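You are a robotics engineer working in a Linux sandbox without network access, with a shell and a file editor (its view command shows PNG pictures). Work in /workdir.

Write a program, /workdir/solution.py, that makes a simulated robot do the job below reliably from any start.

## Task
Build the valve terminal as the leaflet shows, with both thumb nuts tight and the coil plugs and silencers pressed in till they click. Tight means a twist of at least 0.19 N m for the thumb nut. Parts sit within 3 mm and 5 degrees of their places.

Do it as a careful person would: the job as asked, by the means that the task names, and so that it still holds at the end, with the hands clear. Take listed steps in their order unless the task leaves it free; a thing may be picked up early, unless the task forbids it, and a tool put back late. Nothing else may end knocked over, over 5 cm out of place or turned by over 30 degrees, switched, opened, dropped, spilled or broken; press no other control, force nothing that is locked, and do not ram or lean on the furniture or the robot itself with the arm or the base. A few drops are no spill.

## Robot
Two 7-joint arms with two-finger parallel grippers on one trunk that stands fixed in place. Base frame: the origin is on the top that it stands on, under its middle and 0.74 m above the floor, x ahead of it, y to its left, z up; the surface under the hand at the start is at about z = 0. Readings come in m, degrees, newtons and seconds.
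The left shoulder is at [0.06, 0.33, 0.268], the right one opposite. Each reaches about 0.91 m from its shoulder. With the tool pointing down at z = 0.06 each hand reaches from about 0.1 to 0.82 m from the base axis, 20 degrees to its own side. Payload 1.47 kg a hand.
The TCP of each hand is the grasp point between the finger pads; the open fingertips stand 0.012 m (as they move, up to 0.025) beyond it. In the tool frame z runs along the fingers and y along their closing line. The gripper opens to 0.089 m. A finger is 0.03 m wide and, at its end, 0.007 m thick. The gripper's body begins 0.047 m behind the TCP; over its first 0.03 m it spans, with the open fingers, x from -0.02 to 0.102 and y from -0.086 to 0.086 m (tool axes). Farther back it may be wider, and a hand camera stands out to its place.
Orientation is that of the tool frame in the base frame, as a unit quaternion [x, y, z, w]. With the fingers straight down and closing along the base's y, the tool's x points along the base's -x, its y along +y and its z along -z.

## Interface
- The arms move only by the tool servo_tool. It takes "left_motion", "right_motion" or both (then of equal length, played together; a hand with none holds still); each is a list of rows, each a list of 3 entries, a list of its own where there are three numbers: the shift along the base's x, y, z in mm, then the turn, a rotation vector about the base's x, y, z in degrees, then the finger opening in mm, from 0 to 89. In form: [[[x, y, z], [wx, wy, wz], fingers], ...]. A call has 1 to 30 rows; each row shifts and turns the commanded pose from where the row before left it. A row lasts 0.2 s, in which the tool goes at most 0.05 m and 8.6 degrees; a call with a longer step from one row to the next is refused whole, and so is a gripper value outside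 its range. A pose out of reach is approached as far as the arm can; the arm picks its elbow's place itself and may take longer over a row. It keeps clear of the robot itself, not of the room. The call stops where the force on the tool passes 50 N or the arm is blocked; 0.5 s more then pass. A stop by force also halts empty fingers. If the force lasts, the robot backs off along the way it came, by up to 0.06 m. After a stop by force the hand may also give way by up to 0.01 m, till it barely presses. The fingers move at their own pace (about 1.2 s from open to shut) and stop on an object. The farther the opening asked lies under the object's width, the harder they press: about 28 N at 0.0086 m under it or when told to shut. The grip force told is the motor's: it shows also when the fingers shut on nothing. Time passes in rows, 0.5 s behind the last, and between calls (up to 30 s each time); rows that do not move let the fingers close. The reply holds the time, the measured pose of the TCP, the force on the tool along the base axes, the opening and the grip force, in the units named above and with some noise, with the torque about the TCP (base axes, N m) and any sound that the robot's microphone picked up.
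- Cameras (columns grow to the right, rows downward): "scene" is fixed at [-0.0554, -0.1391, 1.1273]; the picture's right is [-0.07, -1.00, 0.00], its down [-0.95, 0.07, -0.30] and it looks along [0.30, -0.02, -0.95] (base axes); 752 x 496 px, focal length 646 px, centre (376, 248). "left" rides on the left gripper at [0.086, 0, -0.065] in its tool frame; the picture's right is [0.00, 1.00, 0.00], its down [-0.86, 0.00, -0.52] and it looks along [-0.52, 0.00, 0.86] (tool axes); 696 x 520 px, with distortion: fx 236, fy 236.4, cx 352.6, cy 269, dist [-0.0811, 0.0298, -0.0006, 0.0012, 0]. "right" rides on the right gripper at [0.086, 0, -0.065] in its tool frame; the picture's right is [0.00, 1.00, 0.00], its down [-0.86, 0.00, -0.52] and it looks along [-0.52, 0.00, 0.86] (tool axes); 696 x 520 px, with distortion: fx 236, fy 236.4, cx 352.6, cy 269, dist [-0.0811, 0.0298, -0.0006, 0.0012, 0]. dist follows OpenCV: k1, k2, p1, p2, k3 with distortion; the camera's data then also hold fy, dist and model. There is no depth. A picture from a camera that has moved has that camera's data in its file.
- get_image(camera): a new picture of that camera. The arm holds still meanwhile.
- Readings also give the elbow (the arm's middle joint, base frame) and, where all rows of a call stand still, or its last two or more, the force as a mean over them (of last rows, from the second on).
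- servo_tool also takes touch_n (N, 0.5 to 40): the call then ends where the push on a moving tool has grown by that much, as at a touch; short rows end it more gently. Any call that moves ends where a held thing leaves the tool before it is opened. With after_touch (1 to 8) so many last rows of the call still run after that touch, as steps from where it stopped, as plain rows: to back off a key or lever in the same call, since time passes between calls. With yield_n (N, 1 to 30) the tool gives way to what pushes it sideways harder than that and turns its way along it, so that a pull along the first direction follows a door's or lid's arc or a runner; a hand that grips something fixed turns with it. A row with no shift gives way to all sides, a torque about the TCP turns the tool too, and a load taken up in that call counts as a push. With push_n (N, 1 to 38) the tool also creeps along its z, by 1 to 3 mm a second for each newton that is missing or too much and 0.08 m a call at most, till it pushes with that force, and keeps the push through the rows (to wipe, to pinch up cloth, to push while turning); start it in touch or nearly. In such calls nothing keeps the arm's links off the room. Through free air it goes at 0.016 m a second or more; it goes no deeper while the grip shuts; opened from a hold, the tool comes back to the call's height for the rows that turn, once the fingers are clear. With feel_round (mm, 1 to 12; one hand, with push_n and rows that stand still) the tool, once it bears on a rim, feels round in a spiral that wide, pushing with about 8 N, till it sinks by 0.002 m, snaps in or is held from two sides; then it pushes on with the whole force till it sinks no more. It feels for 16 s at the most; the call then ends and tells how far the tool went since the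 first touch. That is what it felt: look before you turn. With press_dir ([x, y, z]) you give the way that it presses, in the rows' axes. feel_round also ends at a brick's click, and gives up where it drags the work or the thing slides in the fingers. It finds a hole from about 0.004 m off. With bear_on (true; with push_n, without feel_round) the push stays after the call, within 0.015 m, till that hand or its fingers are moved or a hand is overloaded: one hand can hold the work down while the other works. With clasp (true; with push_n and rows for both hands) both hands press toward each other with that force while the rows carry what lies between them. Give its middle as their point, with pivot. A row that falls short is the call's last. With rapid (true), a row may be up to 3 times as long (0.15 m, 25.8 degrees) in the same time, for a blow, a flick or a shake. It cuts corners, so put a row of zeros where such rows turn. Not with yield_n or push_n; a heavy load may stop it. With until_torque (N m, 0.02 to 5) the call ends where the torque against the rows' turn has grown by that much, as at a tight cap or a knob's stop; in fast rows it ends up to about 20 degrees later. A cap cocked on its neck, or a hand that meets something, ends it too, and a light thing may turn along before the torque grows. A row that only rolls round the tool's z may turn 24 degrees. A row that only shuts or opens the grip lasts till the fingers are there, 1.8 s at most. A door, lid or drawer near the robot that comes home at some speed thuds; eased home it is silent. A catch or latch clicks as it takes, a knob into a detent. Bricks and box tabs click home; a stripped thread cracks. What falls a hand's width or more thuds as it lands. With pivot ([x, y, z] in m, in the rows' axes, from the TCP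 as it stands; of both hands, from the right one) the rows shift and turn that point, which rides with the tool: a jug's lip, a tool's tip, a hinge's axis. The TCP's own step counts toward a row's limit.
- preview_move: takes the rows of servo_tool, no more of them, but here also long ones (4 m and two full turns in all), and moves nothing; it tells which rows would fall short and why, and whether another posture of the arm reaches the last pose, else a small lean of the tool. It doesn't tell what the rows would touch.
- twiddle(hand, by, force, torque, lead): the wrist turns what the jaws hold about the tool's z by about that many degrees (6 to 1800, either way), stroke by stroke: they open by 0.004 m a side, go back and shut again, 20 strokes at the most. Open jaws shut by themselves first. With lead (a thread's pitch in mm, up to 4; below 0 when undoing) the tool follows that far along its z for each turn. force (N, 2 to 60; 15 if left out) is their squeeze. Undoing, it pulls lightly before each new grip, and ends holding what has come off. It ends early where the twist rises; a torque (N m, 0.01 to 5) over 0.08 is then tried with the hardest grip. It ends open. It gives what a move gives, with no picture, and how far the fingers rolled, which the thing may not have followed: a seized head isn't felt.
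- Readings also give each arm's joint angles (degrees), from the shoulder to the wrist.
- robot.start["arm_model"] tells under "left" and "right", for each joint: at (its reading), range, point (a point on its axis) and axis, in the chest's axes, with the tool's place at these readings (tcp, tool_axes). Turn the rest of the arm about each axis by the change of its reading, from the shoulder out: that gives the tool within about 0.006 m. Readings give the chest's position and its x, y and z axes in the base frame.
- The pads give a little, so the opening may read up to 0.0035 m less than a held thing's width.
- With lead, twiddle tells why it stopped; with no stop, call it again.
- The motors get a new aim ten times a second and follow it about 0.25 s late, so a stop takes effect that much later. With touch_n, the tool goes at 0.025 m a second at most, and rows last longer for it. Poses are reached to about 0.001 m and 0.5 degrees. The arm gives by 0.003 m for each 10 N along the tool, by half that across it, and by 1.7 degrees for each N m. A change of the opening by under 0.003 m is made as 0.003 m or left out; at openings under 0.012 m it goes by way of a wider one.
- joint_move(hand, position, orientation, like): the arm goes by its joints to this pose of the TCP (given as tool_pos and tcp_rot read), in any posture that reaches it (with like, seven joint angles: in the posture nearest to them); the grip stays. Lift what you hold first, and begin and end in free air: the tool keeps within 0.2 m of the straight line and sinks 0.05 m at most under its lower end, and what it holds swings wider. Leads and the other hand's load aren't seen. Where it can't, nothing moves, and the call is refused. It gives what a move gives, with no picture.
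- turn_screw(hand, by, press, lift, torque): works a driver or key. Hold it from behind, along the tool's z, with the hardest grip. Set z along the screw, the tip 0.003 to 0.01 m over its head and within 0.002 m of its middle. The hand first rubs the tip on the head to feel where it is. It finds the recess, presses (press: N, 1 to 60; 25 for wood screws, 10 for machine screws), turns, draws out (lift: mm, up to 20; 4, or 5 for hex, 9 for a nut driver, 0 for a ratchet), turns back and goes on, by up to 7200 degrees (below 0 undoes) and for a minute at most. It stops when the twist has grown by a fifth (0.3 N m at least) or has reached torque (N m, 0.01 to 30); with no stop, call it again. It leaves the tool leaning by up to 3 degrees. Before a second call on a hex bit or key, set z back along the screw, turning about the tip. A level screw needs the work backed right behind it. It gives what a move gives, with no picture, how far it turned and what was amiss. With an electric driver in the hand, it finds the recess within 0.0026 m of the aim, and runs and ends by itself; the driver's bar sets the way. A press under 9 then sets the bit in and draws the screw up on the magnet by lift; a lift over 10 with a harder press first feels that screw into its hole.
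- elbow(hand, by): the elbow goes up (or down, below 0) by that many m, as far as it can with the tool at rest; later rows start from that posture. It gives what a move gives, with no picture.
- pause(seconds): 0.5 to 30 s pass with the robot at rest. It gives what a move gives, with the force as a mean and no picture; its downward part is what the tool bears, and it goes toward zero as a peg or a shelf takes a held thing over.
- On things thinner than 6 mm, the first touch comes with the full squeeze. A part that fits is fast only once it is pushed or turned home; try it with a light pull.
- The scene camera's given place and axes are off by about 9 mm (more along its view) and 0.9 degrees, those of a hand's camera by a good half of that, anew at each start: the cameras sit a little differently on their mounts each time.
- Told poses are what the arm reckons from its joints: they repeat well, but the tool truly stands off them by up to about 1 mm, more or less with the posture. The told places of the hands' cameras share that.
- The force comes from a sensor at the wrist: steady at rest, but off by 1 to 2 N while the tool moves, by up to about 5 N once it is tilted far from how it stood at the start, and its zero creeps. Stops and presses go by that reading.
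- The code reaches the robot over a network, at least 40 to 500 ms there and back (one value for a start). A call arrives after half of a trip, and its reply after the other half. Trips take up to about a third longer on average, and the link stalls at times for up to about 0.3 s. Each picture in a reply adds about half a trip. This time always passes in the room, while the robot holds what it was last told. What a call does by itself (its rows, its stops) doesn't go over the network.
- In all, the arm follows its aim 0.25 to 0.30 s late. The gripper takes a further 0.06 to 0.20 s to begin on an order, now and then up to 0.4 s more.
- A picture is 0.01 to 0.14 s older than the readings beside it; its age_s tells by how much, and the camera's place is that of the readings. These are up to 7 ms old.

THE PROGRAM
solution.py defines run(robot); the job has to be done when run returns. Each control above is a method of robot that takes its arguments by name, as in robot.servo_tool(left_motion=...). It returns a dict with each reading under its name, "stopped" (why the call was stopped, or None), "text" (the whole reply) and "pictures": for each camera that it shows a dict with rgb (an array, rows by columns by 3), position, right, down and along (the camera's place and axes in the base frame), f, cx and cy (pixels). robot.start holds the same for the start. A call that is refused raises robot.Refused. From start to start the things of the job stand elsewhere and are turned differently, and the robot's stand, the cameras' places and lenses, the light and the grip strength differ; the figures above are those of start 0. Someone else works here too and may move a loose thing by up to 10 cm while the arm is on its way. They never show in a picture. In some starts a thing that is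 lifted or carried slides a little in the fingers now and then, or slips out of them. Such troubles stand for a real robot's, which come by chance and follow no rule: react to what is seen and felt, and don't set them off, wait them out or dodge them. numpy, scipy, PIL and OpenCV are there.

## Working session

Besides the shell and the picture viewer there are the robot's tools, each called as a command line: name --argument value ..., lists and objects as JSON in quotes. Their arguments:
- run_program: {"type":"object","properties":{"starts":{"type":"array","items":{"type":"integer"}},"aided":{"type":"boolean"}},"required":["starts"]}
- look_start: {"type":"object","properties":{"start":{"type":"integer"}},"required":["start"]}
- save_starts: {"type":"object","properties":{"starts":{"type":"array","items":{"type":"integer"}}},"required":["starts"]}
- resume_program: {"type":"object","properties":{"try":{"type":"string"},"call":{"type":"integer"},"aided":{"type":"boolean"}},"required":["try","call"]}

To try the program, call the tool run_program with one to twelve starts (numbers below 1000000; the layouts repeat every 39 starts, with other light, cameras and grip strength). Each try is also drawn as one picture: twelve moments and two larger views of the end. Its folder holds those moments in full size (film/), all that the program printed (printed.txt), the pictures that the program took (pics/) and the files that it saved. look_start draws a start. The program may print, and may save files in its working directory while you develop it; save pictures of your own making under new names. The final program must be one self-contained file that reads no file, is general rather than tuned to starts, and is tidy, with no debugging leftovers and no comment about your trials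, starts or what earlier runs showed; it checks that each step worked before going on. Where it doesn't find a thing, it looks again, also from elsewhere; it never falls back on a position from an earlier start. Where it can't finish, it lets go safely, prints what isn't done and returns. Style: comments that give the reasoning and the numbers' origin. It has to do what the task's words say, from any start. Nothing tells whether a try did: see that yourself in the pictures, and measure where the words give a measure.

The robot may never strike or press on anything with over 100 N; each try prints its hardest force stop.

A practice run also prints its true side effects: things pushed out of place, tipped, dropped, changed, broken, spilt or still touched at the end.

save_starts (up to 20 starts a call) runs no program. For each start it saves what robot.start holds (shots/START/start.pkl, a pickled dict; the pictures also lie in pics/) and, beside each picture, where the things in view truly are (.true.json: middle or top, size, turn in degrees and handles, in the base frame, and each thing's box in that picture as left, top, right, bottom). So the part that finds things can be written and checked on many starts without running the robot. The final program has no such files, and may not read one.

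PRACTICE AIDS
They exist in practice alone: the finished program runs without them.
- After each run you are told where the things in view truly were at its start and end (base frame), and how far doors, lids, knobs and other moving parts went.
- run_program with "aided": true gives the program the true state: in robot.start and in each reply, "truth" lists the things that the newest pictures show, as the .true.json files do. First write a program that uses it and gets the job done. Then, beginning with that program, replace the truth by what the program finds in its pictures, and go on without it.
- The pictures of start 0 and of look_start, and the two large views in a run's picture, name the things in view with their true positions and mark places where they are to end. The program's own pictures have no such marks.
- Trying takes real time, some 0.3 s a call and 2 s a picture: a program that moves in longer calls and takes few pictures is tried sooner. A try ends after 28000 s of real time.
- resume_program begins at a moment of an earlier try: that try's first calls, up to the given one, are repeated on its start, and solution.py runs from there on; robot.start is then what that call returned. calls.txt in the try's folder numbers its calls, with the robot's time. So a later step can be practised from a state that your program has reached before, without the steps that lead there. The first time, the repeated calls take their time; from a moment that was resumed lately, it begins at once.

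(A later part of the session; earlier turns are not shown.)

View /workdir/v/a.png

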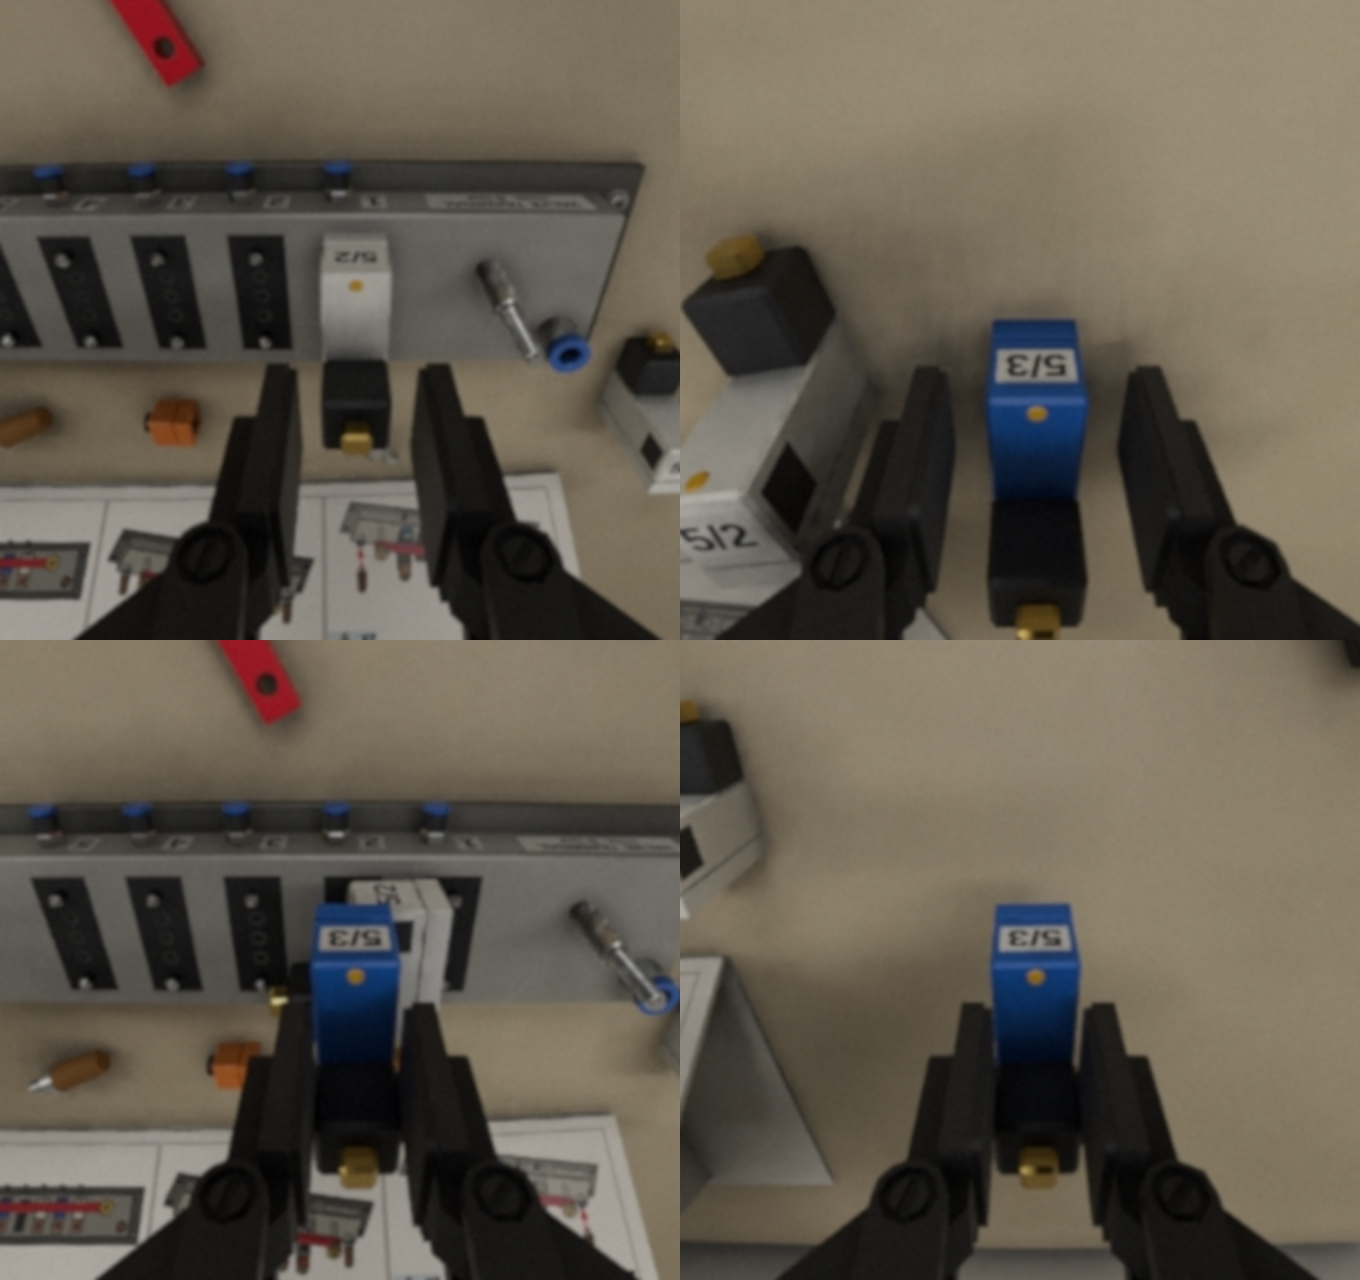

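```bash
cd /workdir; cat src/70_lookout.py; cat dev/x_stuck.py
```

```text
# ---------------------------------------------------------------- looking about

Viewpoint = namedtuple("Viewpoint", "cost arm joints tool")
Clue = namedtuple("Clue", "weight kind point")  # a place worth studying for a missing part
GRID = np.stack(np.meshgrid(np.arange(-600.0, 601, 20), np.arange(-370.0, 401, 20), [8.0]), -1)[:, :, 0]  # over the table


class Lookout:
    """Takes the pictures, and keeps what the bench knows in step with them."""

    def __init__(self, bench):
        self.bench, self.rig = bench, bench.rig
        self.sightings, self.sheets, self.latest = [], [], None
        self.upset = set()  # kinds of which a part may have fallen over
        self.clues, self.followed, self.last_loss = [], [], 0 * Z
        self.doubt = np.ones(GRID.shape[:2])  # how much it is worth looking at each cell of the grid

    def viewpoints(self, arm, point, height, ahead):
        """From all round, easy postures with the fingers down that have a point this far below and ahead of the camera."""
        space, mount = self.bench.space(arm, parked=True), arm.camera.told_mount
        place = shift(-ahead, 0, height) @ DOWN @ shift(*-mount[:3, 3])
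        tools = np.array([shift(*point) @ turn(yaw * Z) @ place for yaw in range(0, 360, 30)])
        found = []
        for tool in tools[space.for_hand(tools, hand_spheres(WIDEST), FLOOR - MARGIN) > MARGIN + 2]:
            eye = (tool @ mount)[:3, 3]
            if not any(solids.hide(eye, point[None])[0] for solids in (space.room, space.column)):
                joints, cost = arm.reach([tool], space) or (None, np.inf)
                if cost < AWKWARD:  # the arm that is out already saves parking it
                    found.append(Viewpoint(cost + 10 * (not self.rig.other(arm).parked), arm, joints, tool))
        return found

    def visit(self, options, cost=lambda option: option.cost):
        """Takes a picture from the best viewpoint that the arm gets to; gives the view, or None."""
        for option in sorted(options, key=cost)[:4]:
            try:
                self.bench.send(option.arm, option.joints, opening=WIDEST)
                return option.arm.look()
            except Setback:
                continue
        return None

    # ------------------------------------------------ the fixed scene

    def sight(self, view):
        """Measures the manifold in a picture and adjusts it, and the cameras, to all measures so far."""
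        if sighting := sight_manifold(view, self.bench.manifold):
            self.sightings.append(sighting)
            self.bench.manifold = calibrate([arm.camera for arm in self.rig.arms], self.sightings)

    def begin(self):
        """Finds the manifold, has each camera see it from all sides to learn where that camera sits, and reads these views."""
        bench, views = self.bench, [arm.view_of(self.rig.robot.start) for arm in self.rig.arms]
        for view in views:
            self.sight(view)
        if bench.manifold is None:
            self.seek_manifold()
        bench.fixtures = [(bench.manifold, solid) for solid in SURROUNDINGS]
        bench.fixtures += [(bench.manifold @ pose, solid) for pose, solid in LEAFLET_ZONE]
        for arm in self.rig.arms:
            arm.choose_parking(bench.space(arm, parked=True))
        for arm in self.rig.arms[::-1]:
            options = [option for x in (-45, 45) for option in self.viewpoints(arm, apply(bench.manifold, (x, 0, 45)), 210, 100)]
            for _ in range(7):
                if sum(sighting.view.camera is arm.camera for sighting in self.sightings) > 3:
                    break
                taken = np.array([view.tool for view in views if view.camera is arm.camera])

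                def sameness(option):
                    steps = difference(taken, np.broadcast_to(option.tool, taken.shape))
                    return option.cost - (0.1 * length(steps[:, :2]).clip(0, 150) + 0.6 * length(steps[:, 3:]).clip(0, 70)).min()

                if view := self.visit(options, sameness):
                    views.append(view)
                    self.sight(view)
        self.find_leaflet(views)
        for view in views[2:]:
            self.observe(view)

    def seek_manifold(self):
        """Looks for the manifold from well above the leaflet, over the middle of each arm's reach."""
        for arm, y, yaw in itertools.product(self.rig.arms, (0, 150, -150), (0, 40, -40)):
            tool = shift(300, y, 400) @ turn(yaw * Z) @ DOWN
            posture = arm.reach([tool], self.bench.space(arm, parked=True))
            if view := posture and self.visit([Viewpoint(posture.cost, arm, posture.joints, tool)]):
                self.sight(view)
            if self.bench.manifold is not None:
                return
        raise Setback("the manifold is nowhere to be seen")

    def find_leaflet(self, views):
        """Fits the leaflet to where paper hides the table, and keeps the arms off its true place from then on."""
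        bench, samples = self.bench, []
        for view in views:
            evidence = self.evidence(view, [])
            pixels = np.flatnonzero(evidence.colours == TABLE_TOP)[::17]
            gains = evidence.gain(evidence.coarse_tones.reshape(-1, 3)[pixels], LIGHT, TABLE_TOP)
            samples.append((view.eye, evidence.rays[pixels], gains))

        def paper(values):
            tents = [Obstacles(leaflet(pose)[1:]) for pose in bench.manifold @ planar(values)]
            return np.array([sum(gains[tent.cast(eye, rays)[1] >= 0].sum() for eye, rays, gains in samples) for tent in tents])

        guesses = np.array(list(itertools.product(range(-150, 151, 60), range(165, 320, 25), range(-16, 17, 8))), float)
        best, _ = climb(paper, guesses, np.array([210, 100]), steps=(10, 6, 4, 3, 2, 1))
        self.sheets = leaflet(bench.manifold @ planar(best[None])[0], grown=8)
        bench.fixtures = [(bench.manifold, solid) for solid in SURROUNDINGS] + self.sheets

    # ------------------------------------------------ the parts

    def scene(self, things):
        """What a camera has before it besides its own hand, the table first: the fixed scene, the robot, and these things."""
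        posed = [(self.bench.manifold, solid) for solid in [TABLE] + MANIFOLD.solids] + self.sheets
        return posed + self.bench.body + [solid for thing in things for solid in thing.solids]

    def evidence(self, view, things):
        return Evidence(view, self.scene(things) + view.hand(2.5))

    def cover(self, view, thing, grown):
        """All that may hide a part in a picture."""
        return Obstacles(self.scene(other for other in self.bench.things if other is not thing) + view.hand(grown))

    def covered(self, camera, tool, opening=WIDEST):
        """Which cells of the grid a camera sees from this pose of its hand, near enough to be sure of a plug."""
        eye, cells = tool @ camera.mount, apply(self.bench.manifold, GRID.reshape(-1, 3))
        seen = camera.shows(camera.pixels(apply(inverse(eye), cells)), 15) & (length(cells - eye[:3, 3]) < 450)
        cover = Obstacles(self.scene(self.bench.things) + hand_in_view(tool, opening, 2.5))
        seen[seen] = ~cover.hide(eye[:3, 3], cells[seen], grown=3)
        return seen.reshape(GRID.shape[:2])

    def observe(self, view):
        """Reads a picture: a part that it gainsays, or shows much better than before, is found anew."""
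        things, self.latest = self.bench.things, view
        evidence, doubted = self.evidence(view, [thing for thing in things if thing.fitted]), {}
        for thing in sorted((thing for thing in things if not thing.fitted), key=lambda thing: length(thing.middle - view.eye)):
            seen = evidence.appraise(thing.kind.shape, thing.pose)
            judged = seen.share > 0.4 and length(thing.middle - view.eye) < FARTHEST - 60
            if judged and (seen.fit < 0.1 or seen.sharpness > 1.25 * thing.sharpness):
                doubted[thing] = seen.fit
            else:
                evidence.paint(thing.solids)
        wanted = {kind for kind in KINDS if sum(thing.kind is kind and thing.fitted for thing in things) < kind.count}
        fresh = detect(evidence, wanted, self.upset, doubted)
        taken = Obstacles(solid for thing in fresh for solid in thing.solids)
        for thing, fit in doubted.items():
            if fit < 0 or taken.clearance(carry(thing.pose, thing.kind.spheres)) < -3:
                things.remove(thing)
                self.suspect(thing.middle, 0.3 * (fit < 0))
        for thing in fresh:
            same = [old for old in doubted if old.kind is thing.kind and np.less(thing.gap_to(old.pose), (6, 20)).all()]
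            thing.unsure = same[0].unsure if same else thing.kind in self.upset
        things += fresh
        for kind in KINDS:  # where there seem to be too many, the least sure are old places or illusions
            ranked = sorted((thing for thing in things if thing.kind is kind),
                            key=lambda thing: -thing.trust - 9 * thing.fitted - 4 * thing.studied - 0.5 * (thing in fresh))
            for thing in ranked[kind.count:]:
                things.remove(thing)
        self.doubt[self.covered(view.camera, view.tool, view.opening)] *= 0.15
        for kind in filter(self.bench.missing, self.upset):
            for area, patch in evidence.patches([TELLTALE[kind]], anywhere=True):
                point = view.eye + unit(evidence.rays[patch].mean(0)) * (np.median(evidence.depth.ravel()[patch]) - 15)
                self.clues.append(Clue(min(area, 400) / (100 + length(point - self.last_loss)), kind, point))

    def confirm(self, view, thing):
        """Whether a picture shows a part within a few mm of where it is thought to be; its pose is refined on the way."""
        return refine(view, thing, self.cover(view, thing, 0), stiffness((1.5, 1.5, 0.3, 0.2, 0.2, 3))) > 0.33

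    def miss(self, kind, point):
        """Notes that a part was lost at a point; falling, it may have pushed others."""
        for thing in self.bench.things:
            if length(thing.middle - point) < 200 and not thing.studied:
                thing.sharpness = 0
        self.upset.add(kind)
        self.suspect(point, 3)
        self.clues, self.followed, self.last_loss = [Clue(0, kind, point)], [], point

    def suspect(self, point, weight=1.0):
        """Makes the next search begin round this point."""
        self.doubt += weight * np.exp(-0.5 * (length((apply(self.bench.manifold, GRID) - point)[..., :2]) / 90) ** 2)

    def search(self):
        """Takes and reads one more picture, of the part of the table that is most in doubt."""
        bench, cells = self.bench, apply(self.bench.manifold, GRID)
        body = Obstacles(self.scene(bench.things)[1:])
        free = body.clearance(np.dstack([cells, np.zeros(cells.shape[:2])])[..., None, :]) > 8
        # Parts are laid out within reach, and seldom behind the leaflet or at the table's rim.
        worth = free * np.exp(-(length(GRID[..., :2] / (560, 330)) / 1.1) ** 4)
        for _ in range(8):
            most = cv2.GaussianBlur(self.doubt * worth, (0, 0), 3) * free
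            point = cells.reshape(-1, 3)[most.argmax()]
            options = [option for arm in self.rig.arms for height, ahead in ((250, 70), (230, 210))
                       for option in self.viewpoints(arm, point, height, ahead)]
            stake = (self.doubt * worth * (length(cells - point) < 300)).sum()
            view = self.visit(options, lambda option: option.cost
                              - 80 * (self.doubt * worth)[self.covered(option.arm.camera, option.tool)].sum() / stake)
            self.doubt[length(cells - point) < 70] *= 0.3
            if view:
                return self.observe(view)
        raise Setback("the arms find no place to look from")

    def survey(self):
        """Looks about till the whole kit is known, so that no hand comes down on a part unseen."""
        for _ in range(10):
            if any(map(self.bench.missing, KINDS)):
                self.search()

    def find(self, kind):
        """The loose parts of a kind; one that is missing is searched for first, as it may lie in the way."""
        for count in range(32):
            if not self.bench.missing(kind):
                break
            if count == 7:  # the terminal itself has the best hiding places
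                self.upset.add(kind)
                self.clues += [Clue(0, kind, apply(self.bench.manifold, (x, 0, 70))) for x in (0, -130, 130)]
            clues = [clue for clue in self.clues
                     if clue.kind is kind and all(length(clue.point - point) > 45 for point in self.followed)]
            if clues and count % 2 == 0:
                self.followed.append(max(clues, key=lambda clue: clue.weight).point)
                self.study(kind, self.followed[-1])
            else:
                self.search()
        if not self.bench.loose(kind):
            raise Setback(f"no {kind.name} is to be found")
        return self.bench.loose(kind)

    def study(self, kind, point):
        """Takes pictures of a point from three sides, and finds the part of a kind that is missing or unsure there."""
        options = [option for arm in self.rig.arms for height, ahead in ((165, 70), (160, 135), (240, 120))
                   for option in self.viewpoints(arm, point, height, ahead)]
        views, close = [], [self.latest] if length(self.latest.eye - point) < 200 else []

        def sameness(option):
            line = (option.tool @ option.arm.camera.mount)[:3, 3] - point
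            apart = min([length(unit(line) - unit(view.eye - point)) for view in views] + [0.9])
            return option.cost + 0.15 * length(line) - 80 * apart + 15 * bool(views and option.arm.camera is not views[-1].camera)

        for _ in range(3):
            if view := self.visit(options, sameness):
                views.append(view)
                self.observe(view)
        # What single pictures have made of it gives way to what they show together.
        guesses = [thing for thing in self.bench.loose(kind) if thing.unsure and length((thing.middle - point)[:2]) < 60]
        guess = min(guesses, key=lambda thing: length(thing.middle - point), default=None)
        others = [thing for thing in self.bench.things if thing is not guess]
        if views and (guess or self.bench.missing(kind)):
            evidences = [self.evidence(view, others) for view in views + close]
            places = [self.bench.manifold @ step.place for step in STEPS if step.kind is kind]
            if found := reconstruct(evidences, kind, guess.middle if guess else point, places):
                self.bench.things[:] = others + [found]
        if guess:
            guess.sharpness, guess.unsure = 0, False

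    def inspect(self, thing):
        """Looks closely at a part that is unsure, or was only seen from afar; tells whether it did."""
        point = np.append(thing.middle[:2], apply(thing.pose, thing.kind.shape.edge_points)[:, 2].max() + 3)
        if thing.unsure:
            self.study(thing.kind, point)
            return True
        if thing.sharpness > 0.7 or thing.inspected:
            return False
        thing.inspected = True
        for height, ahead in ((165, 70), (190, 150), (260, 60)):
            if view := self.visit([option for arm in self.rig.arms for option in self.viewpoints(arm, point, height, ahead)]):
                self.observe(view)
                return True
        return False


class Proxy:
    def __init__(self, robot):
        self.robot, self.start = robot, dict({'chest position': [0.0, -0.0, 0.2681], 'chest axes': [[1.0, 0.0004, 0.0], [-0.0004, 1.0, 0.0], [0.0, 0.0, 1.0]], 'arm_model': {'left': {'at': [39.17, 0.97, 7.41, 93.61, -0.16, 85.37, -133.38], 'range': [[-175.0, 175.0], [-116.0, 118.0], [-175.0, 175.0], [-3.0, 181.0], [-175.0, 175.0], [-95.0, 178.0], [-175.0, 175.0]], 'point': [[0.06, 0.33, 0.0], [0.06, 0.33, 0.0], [0.0639, 0.3269, 0.293], [0.0999, 0.2887, 0.2921], [0.3389, 0.0363, 0.342], [0.3389, 0.0363, 0.342], [0.3913, -0.0189, 0.2451]], 'axis': [[0.0, 0.0, -1.0], [0.6317, 0.7752, 0.0], [-0.0132, 0.0107, -0.9999], [0.7264, 0.6873, -0.0022], [-0.685, 0.7242, 0.0798], [0.7265, 0.6871, 0.0007], [-0.0012, 0.0002, 1.0]], 'slides': [False, False, False, False, False, False, False], 'tcp': [0.3914, -0.019, 0.0953], 'tool_axes': [[-1.0, -0.0004, -0.0012], [-0.0004, 1.0, -0.0002], [0.0012, -0.0002, -1.0]]}, 'right': {'at': [-79.46, -15.29, -8.02, 112.67, -2.05, 82.4, 93.11], 'range': [[-175.0, 175.0], [-116.0, 118.0], [-175.0, 175.0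], [-3.0, 181.0], [-175.0, 175.0], [-95.0, 178.0], [-175.0, 175.0]], 'point': [[0.06, -0.33, 0.0], [0.06, -0.33, 0.0], [0.0459, -0.2541, 0.2827], [0.0478, -0.3047, 0.2964], [0.0637, -0.654, 0.3283], [0.0637, -0.654, 0.3283], [0.0679, -0.7301, 0.2314]], 'axis': [[0.0, 0.0, 1.0], [0.9831, 0.183, 0.0], [-0.0482, 0.2592, 0.9646], [0.9981, 0.0488, 0.0368], [0.0532, -0.99, -0.131], [0.9986, 0.0535, 0.0013], [0.0014, -0.0012, -1.0]], 'slides': [False, False, False, False, False, False, False], 'tcp': [0.0681, -0.7302, 0.0816], 'tool_axes': [[-1.0, 0.0007, -0.0014], [0.0007, 1.0, -0.0012], [0.0014, -0.0012, -1.0]]}}}, **{k: v for k, v in robot.start.items() if k != 'pictures'})
        self.start['pictures'] = {s: dict(p, rgb=np.zeros((520, 696, 3))) for s, p in {'left': {'position': [0.3049, -0.0183, 0.4281], 'right': [-0.0017, 1.0, 0.0015], 'down': [0.8554, 0.0007, 0.5179], 'along': [0.5179, 0.0021, -0.8554], 'f': 236.0, 'cx': 352.6, 'cy': 269.0, 'fy': 236.4, 'dist': [-0.0811, 0.0298, -0.0006, 0.0012, 0.0]}, 'right': {'position': [-0.0182, -0.7307, 0.4137], 'right': [-0.0007, 1.0, 0.0005], 'down': [0.8553, 0.0003, 0.5181], 'along': [0.5181, 0.0008, -0.8553], 'f': 236.0, 'cx': 352.6, 'cy': 269.0, 'fy': 236.4, 'dist': [-0.0811, 0.0298, -0.0006, 0.0012, 0.0]}}.items()}
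    def __getattr__(self, name): return getattr(self.robot, name)
def run(robot):
    job = Job(Proxy(robot)); st = robot.start
    print(st.get('right_tool_pos'), st.get('right_joint angles'), st.get('right_tcp_rot'))
    for ang in [None] + list(range(0, 360, 45)):
        way = Z + (0 if ang is None else 0.8 * turn(ang * Z)[:3, 0])
        r = robot.preview_move(right_motion=[[(20 * way).tolist(), [0, 0, 0], 0]] * 4)
        print(ang, r['text'][:300].replace('\n', ' | '))
    arm = job.rig.arms[1]
    arm.asked = 0
    print(arm.tool.round(2))
    job.hands.withdraw(arm)
    print(arm.tool.round(2), arm.joints)
    print(open('log.txt').read())
```

```bash
cd /workdir; cat src/68_reading.py; sed -n 60,150p src/40_vision.py
```

```text
# ---------------------------------------------------------------- finding parts in a picture

# The materials that betray a part on the table, the least patch of them (mm2) that counts, and the parts that may be behind it.
SEEDS = [(("red",), 150, [CLAMP]), (("blue",), 60, [BLUE]), (("orange", "brown", "brass"), 50, [COIL_PLUG, MUFFLER, THUMB]),
         (("light", "dark", "black"), 150, [WHITE, BLUE, BLANK, STAND])]
# The one material by which a part gives itself away on other ground than the table.
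TELLTALE = {WHITE: "black", BLUE: "blue", BLANK: "black", CLAMP: "red", THUMB: "brass", COIL_PLUG: "orange", MUFFLER: "brown"}
ON_TABLE = stiffness((3, 3, 0.01, 0.01, 0.01, 8))
ON_PLACE = stiffness((1, 1, 3, 0.5, 0.5, 0.5))


def refine(view, thing, cover, prior):
    """Fits a thing to the edges, which may lie up to 2.2 mm off at first, and gives their support."""
    shape, reach = thing.kind.shape, max(2, 2.2 * view.scale(thing.middle))
    thing.pose = fit_pose(shape, thing.pose, [(view, cover)], prior, np.geomspace(reach, 1.5, 5))
    return support(shape, thing.pose, [(view, cover)])


def by_its_holes(thing, sights):
    """Turns the blanking block over, in thought, if its pin holes say so: nothing else tells its underside from its top."""
    spots = lattice(80) * 6

    def darkness(pose):
        total = 0.0
        for (view, cover), y in itertools.product(sights, PINS):
            points = apply(pose, np.column_stack([spots + (0, y), np.zeros(len(spots))]))
            hole, pixels = points.mean(0), view.pixels(points)
            wide_open = view.scale(hole) * (unit(hole - view.eye) @ pose[:3, 2]) > 0.35  # then it spans two pixels
            if wide_open and view.shows(pixels).all() and not cover.hide(view.eye, points).any():
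                light = np.log(view.sample(view.rgb, pixels[None])[0].mean(1) + 5)
                # A hole is darker than the face round it by 0.45 to 2.2 in log brightness, grain by under 0.15.
                total += np.clip(np.median(light) - light[length(spots) < 2.5].min() - 0.28, -0.1, 0.3)
        return total

    over = thing.pose @ shift(*2 * BLOCK.middle) @ turn(180 * Y)
    if thing.kind is BLANK and darkness(over) > darkness(thing.pose):
        thing.pose = over


def identify(evidence, patch, kinds, upset):
    """The part of one of these kinds, lying on the table, that best explains a patch, and its support.

    A part is taken to lie as it was laid out unless the picture clearly says otherwise or its kind is among the upset.
    """
    view, chance, found = evidence.view, np.random.default_rng(0), []
    for kind in kinds:
        shape = kind.shape
        for order, rest in enumerate(kind.rests):
            odds, count = (1, 400) if order == 0 else (0.95, 400) if kind in upset else (0.75, 120)
            # Each guess lays some point of the part, turned some way, on some pixel of the patch.
            guesses = np.column_stack([np.zeros((count, 2)), np.linspace(0, 360, count)])
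            points = apply(planar(guesses) @ rest, chance.choice(shape.face_points, (count, 1)))[:, 0]
            rays = evidence.rays[chance.choice(patch, count)]
            guesses[:, :2] = (view.eye + rays * (points - view.eye)[:, 2:] / rays[:, 2:] - points)[:, :2]
            best, area = climb(lambda values: evidence.weigh(shape, planar(values) @ rest)[0], guesses,
                               np.abs(rest[:3, :3]) @ shape.bounds.half, flips=True)
            found.append((odds * area, Thing(kind, planar(best[None])[0] @ rest)))
    found.sort(key=lambda each: -each[0])
    cover = Obstacles(evidence.posed)
    rivals = [(area, thing, refine(view, thing, cover, ON_TABLE)) for area, thing in found[:3] if area >= 0.7 * max(found[0][0], 0)]
    return max(rivals, key=lambda rival: rival[0] * (0.5 + rival[2]), default=(0, None, 0))[1:]


def reconcile(evidence, thing, backing, known):
    """Keeps what was known of a part that is found anew unless the picture says otherwise: it may not show the bar's ends."""
    view, shape, cover = evidence.view, thing.kind.shape, Obstacles(evidence.posed)
    for old in known:
        if old.kind is thing.kind and length(old.middle - thing.middle) < length(shape.bounds.half):
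            kept = Thing(old.kind, old.pose)
            backings = np.array([refine(view, kept, cover, ON_TABLE), backing])
            merits = evidence.weigh(shape, np.array([kept.pose, thing.pose]))[0] * (0.5 + backings)
            if merits[0] > 0.96 * merits[1]:
                thing, backing = kept, backings[0]
    by_its_holes(thing, [(view, cover)])
    return thing, backing


def detect(evidence, wanted, upset, known):
    """The parts of the wanted kinds that a picture shows besides its known scene, the largest patches taken first."""
    found, tried = [], {colours: np.zeros(len(evidence.rays), bool) for colours, _, _ in SEEDS}
    for _ in range(24):
        patches = [(area, patch, colours, kinds) for colours, least, kinds in SEEDS if wanted.intersection(kinds)
                   for area, patch in evidence.patches(colours) if area > least and tried[colours][patch].mean() < 0.5]
        if not patches:
            break
        _, patch, colours, kinds = max(patches, key=lambda each: each[0])
        tried[colours][patch] = True
        thing, backing = identify(evidence, patch, [kind for kind in kinds if kind in wanted], upset)
        if thing:
            thing, backing = reconcile(evidence, thing, backing, known)
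            seen = evidence.appraise(thing.kind.shape, thing.pose)
            room = Obstacles(evidence.posed).clearance(carry(thing.pose, thing.kind.spheres))
            # True parts fit by 0.4 to 0.85 with a support of 0.5 to 1; shadows and slivers of other things fail in one of these.
            if min(seen.fit / 0.25, backing / 0.4, (seen.fit + backing) / 0.9, seen.share / 0.4) > 1 and room > -4:
                thing.sharpness, thing.trust = seen.sharpness, seen.fit + backing + min(seen.sharpness, 1)
                evidence.paint(thing.solids)
                found.append(thing)
    return found


def laid_flat(kind, pose):
    """The pose of the rest on the table that a pose is close to, or None."""
    ups = (np.array(kind.rests)[:, None] @ kind.twins).reshape(-1, 4, 4)[:, 2]
    up, middle = ups[(ups[:, :3] @ pose[2, :3]).argmax()], apply(pose, kind.shape.middle)
    lean, height = np.cross(pose[:3, :3] @ up[:3], Z), up @ np.append(kind.shape.middle, 1)
    if length(lean) > 0.45 or abs(middle[2] - height) > 6:
        return None
    flat = turn(np.degrees(np.arcsin(length(lean))) * unit(lean)) @ pose
    return shift(*(np.append(middle[:2], height) - apply(flat, kind.shape.middle))) @ flat


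def reconstruct(evidences, kind, point, places):
    """The part of a kind that several pictures show round a point, however it lies and on whatever; None if they show none.

    The places are the poses in which such parts are fitted.
    """
    shape, scene, chance = kind.shape, Obstacles(evidences[0].posed), np.random.default_rng(0)
    sights = [(evidence.view, Obstacles(evidence.posed)) for evidence in evidences]
    # The part lies where the pictures' patches of its colours meet.
    cells = point * (1, 1, 0) + np.mgrid[-68:69:4, -68:69:4, 4:130:4].reshape(3, -1).T
    votes = sum(np.max([evidence.judge(apply(inverse(evidence.view.pose), cells), colour)[1]
                        for colour in set(shape.face_colours)], 0) for evidence in evidences).reshape(35, 35, -1)
    cells = cells[np.argsort(-uniform_filter(votes, 3).ravel())[:100]]
    skin = np.column_stack([shape.edge_points, np.zeros(len(shape.edge_points))])[::len(shape.edge_points) // 120]

    def merit(poses, loose=True):
        """What a pose explains, less for each mm by which a loose part floats or is sunk into something."""
        explained, _, whole = np.sum([evidence.weigh(shape, poses) for evidence in evidences], 0)
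        return explained - 0.04 * whole * loose * np.maximum(0, np.abs(scene.clearance(carry(poses, skin), 8)) - 1)

    found = []
    for rest in kind.rests + [np.eye(4)]:
        centred = shift(*-apply(rest, shape.middle)) @ rest
        guesses = np.column_stack([np.zeros((400, 2)), np.linspace(0, 360, 400),
                                   chance.normal(0, 25, (400, 2)) * chance.random((400, 1)) ** 2, np.zeros(400)])
        spots = chance.choice(cells, 400)
        points = apply(spatial(guesses) @ centred, chance.choice(shape.face_points, (400, 1)))[:, 0]
        guesses[:, [0, 1, 5]] = spots - 0.7 * points
        best, area = climb(lambda values: merit(spatial(values) @ centred), guesses,
                           np.abs(rest[:3, :3]) @ shape.bounds.half, np.geomspace(4, 0.6, 14), flips=True)
        found.append((area, spatial(best[None])[0] @ centred))
    poses = [fit_pose(shape, pose, sights, stiffness((2, 2, 2, 6, 6, 6)), (3, 3, 2, 2, 1.5, 1.5))
             for _, pose in sorted(found, key=lambda each: -each[0])[:3]]
    flats = [fit_pose(shape, flat, sights, ON_TABLE, (2, 2, 1.5, 1.5))
             for pose in poses if (flat := laid_flat(kind, pose)) is not None]
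    placed = [fit_pose(shape, raised(place, height), sights, ON_PLACE, (3, 2, 2, 1.5, 1.5))
              for place in places if length((place[:3, 3] - point)[:2]) < 100 for height in (0, 4)]
    # A pose that is free in all six ways fits better by chance alone, and needs something besides the table to lean on.
    propped = Obstacles(evidences[0].posed[1:]).clearance(carry(np.array(poses), skin)) < 2.5
    odds, poses = np.append(np.where(propped, 0.85, 0.65), np.ones(len(flats + placed))), np.array(poses + flats + placed)
    backings = np.array([support(shape, pose, sights) for pose in poses])
    merits = merit(poses, np.arange(len(poses)) < len(poses) - len(placed))
    best = (odds * merits * (0.5 + backings)).argmax()
    thing = Thing(kind, poses[best])
    by_its_holes(thing, sights)
    _, judged, whole = np.sum([evidence.weigh(shape, thing.pose[None]) for evidence in evidences], 0)[:, 0]
    thing.sharpness, fit = np.inf, merits[best] / max(judged, 1)
    return thing if min(fit / 0.15, backings[best] / 0.35, (fit + backings[best]) / 0.8, judged / whole / 0.25) > 1 else None
        return self.camera.pixels(apply(inverse(self.pose), points))

    def scale(self, point):
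        """Pixels per mm at a point."""
        return self.camera.focal[0] / length(point - self.eye)

    def sample(self, image, pixels):
        """The image's values at pixels (rows x columns x 2)."""
        return cv2.remap(image, pixels.astype(np.float32), None, cv2.INTER_LINEAR, borderMode=cv2.BORDER_REPLICATE)


# Where the picture's edges lie from a shape's outline: for each outline point its miss in pixels,
# how the outline moves when the point does (pixels per mm, base axes), and a weight of 0 to 1.
Match = namedtuple("Match", "points slopes misses weights solids")


def match_edges(view, shape, pose, cover, reach):
    """Looks across the outline, up to reach pixels either way, for the step in colour that belongs to it."""
    points, outward, solids, along = shape.outline(apply(inverse(pose), view.eye))
    points, outward, along = apply(pose, points), outward @ pose[:3, :3].T, unit(along) @ pose[:3, :3].T
    pixels = view.pixels(points)
    keep = view.shows(pixels)
    keep[keep] = ~cover.hide(view.eye, points[keep] - 2 * unit(points[keep] - view.eye), 0.6)
    points, outward, along, solids, pixels = points[keep], outward[keep], along[keep], solids[keep], pixels[keep]
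    if not len(points):
        return Match(points, points, np.zeros(0), np.zeros(0), solids)
    motion = np.stack([(view.pixels(points + 0.05 * axis) - pixels) / 0.05 for axis in (X, Y, Z)], -1)
    tangent = unit((motion @ along[..., None])[..., 0])
    normal = tangent[:, ::-1] * (1, -1)
    normal *= np.sign((normal * (motion @ outward[..., None])[..., 0]).sum(1))[:, None]

    offsets = np.arange(-np.ceil(reach) - 1, np.ceil(reach) + 1.25, 0.5)
    across = pixels[:, None] + offsets[:, None] * normal[:, None]
    profile = sum(view.sample(view.rgb, across + side * tangent[:, None]) for side in (-0.8, 0, 0.8)) / 3
    step = length(profile[:, 2:] - profile[:, :-2])
    before, strength, after = step[:, :-2], step[:, 1:-1], step[:, 2:]
    # Grain makes steps of 2 to 3 grey levels a pixel; beyond 10 an edge is as sure as it gets.
    merit = (strength >= before) * (strength > after) * strength / (strength + 10)
    merit = merit * np.exp(-0.5 * (offsets[2:-2] / (0.7 * reach)) ** 2)
    rows, best = np.arange(len(points)), merit.argmax(1)
    a, b, c = before[rows, best], strength[rows, best], after[rows, best]
    misses = offsets[2:-2][best] + 0.25 * np.clip((a - c) / np.minimum(a - 2 * b + c, -1e-6), -1, 1)
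    weights = (merit[rows, best] > 0) * np.clip((b - 3) / 9, 0, 1)
    return Match(points, (normal[:, None] @ motion)[:, 0], misses, weights, solids)


def normal_equations(match, pivot, reach):
    """Robust least-squares terms for a shift (mm) and a turn (degrees) of the matched points about a pivot."""
    slopes = np.hstack([match.slopes, np.radians(np.cross(match.points - pivot, match.slopes))])
    # Neighbouring points share their errors, so each counts as if it were good to a pixel only.
    weights = match.weights / (1 + (match.misses / (0.3 * reach)) ** 2) ** 2
    return slopes.T @ (slopes * weights[:, None]), slopes.T @ (weights * match.misses)


def stiffness(spread, axes=np.eye(4)):
    """The information that says: off by about spread (three shifts, three turns) along and about these axes."""
    both = np.kron(np.eye(2), axes[:3, :3])
    return both @ np.diag(1 / np.square(spread, dtype=float)) @ both.T


def fit_pose(shape, pose, sights, prior, reaches=(4, 3, 2, 2, 1.5, 1.5), expected=None):
    """Moves a pose till the outline lies on the edges in all sights, each a view with what covers the thing there.

    The prior holds the thing's middle near the expected pose, or near the first guess.
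    """
    to_middle = shift(*shape.middle)
    middle, anchor = pose @ to_middle, (pose if expected is None else expected) @ to_middle
    for reach in reaches:
        hessian, pull = prior.copy(), prior @ difference(middle, anchor)
        for view, cover in sights:
            match = match_edges(view, shape, middle @ inverse(to_middle), cover, reach)
            more_hessian, more_pull = normal_equations(match, middle[:3, 3], reach)
            hessian, pull = hessian + more_hessian, pull + more_pull
        middle = moved(middle, np.linalg.solve(hessian, pull))
    return middle @ inverse(to_middle)


def support(shape, pose, sights):
    """The share of a shape's visible outline that lies on edges in the pictures."""
    hits = []
    for view, cover in sights:
        match = match_edges(view, shape, pose, cover, 2)
        slack = 0.6 + 0.25 * view.scale(apply(pose, shape.middle))  # grain, and what the shape is off by
        hits += list(match.weights * (np.abs(match.misses) < slack))
    return sum(hits) / max(len(hits), 10)


def best_fit(view, shape, guesses, cover, prior):
    """Of the fits from several first guesses, the one with the most support, and that support."""
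    poses = [fit_pose(shape, guess, [(view, cover)], prior, (5, 4, 3, 2, 1.5, 1.5)) for guess in guesses]
    return max(((pose, support(shape, pose, [(view, cover)])) for pose in poses), key=lambda fit: fit[1])
```

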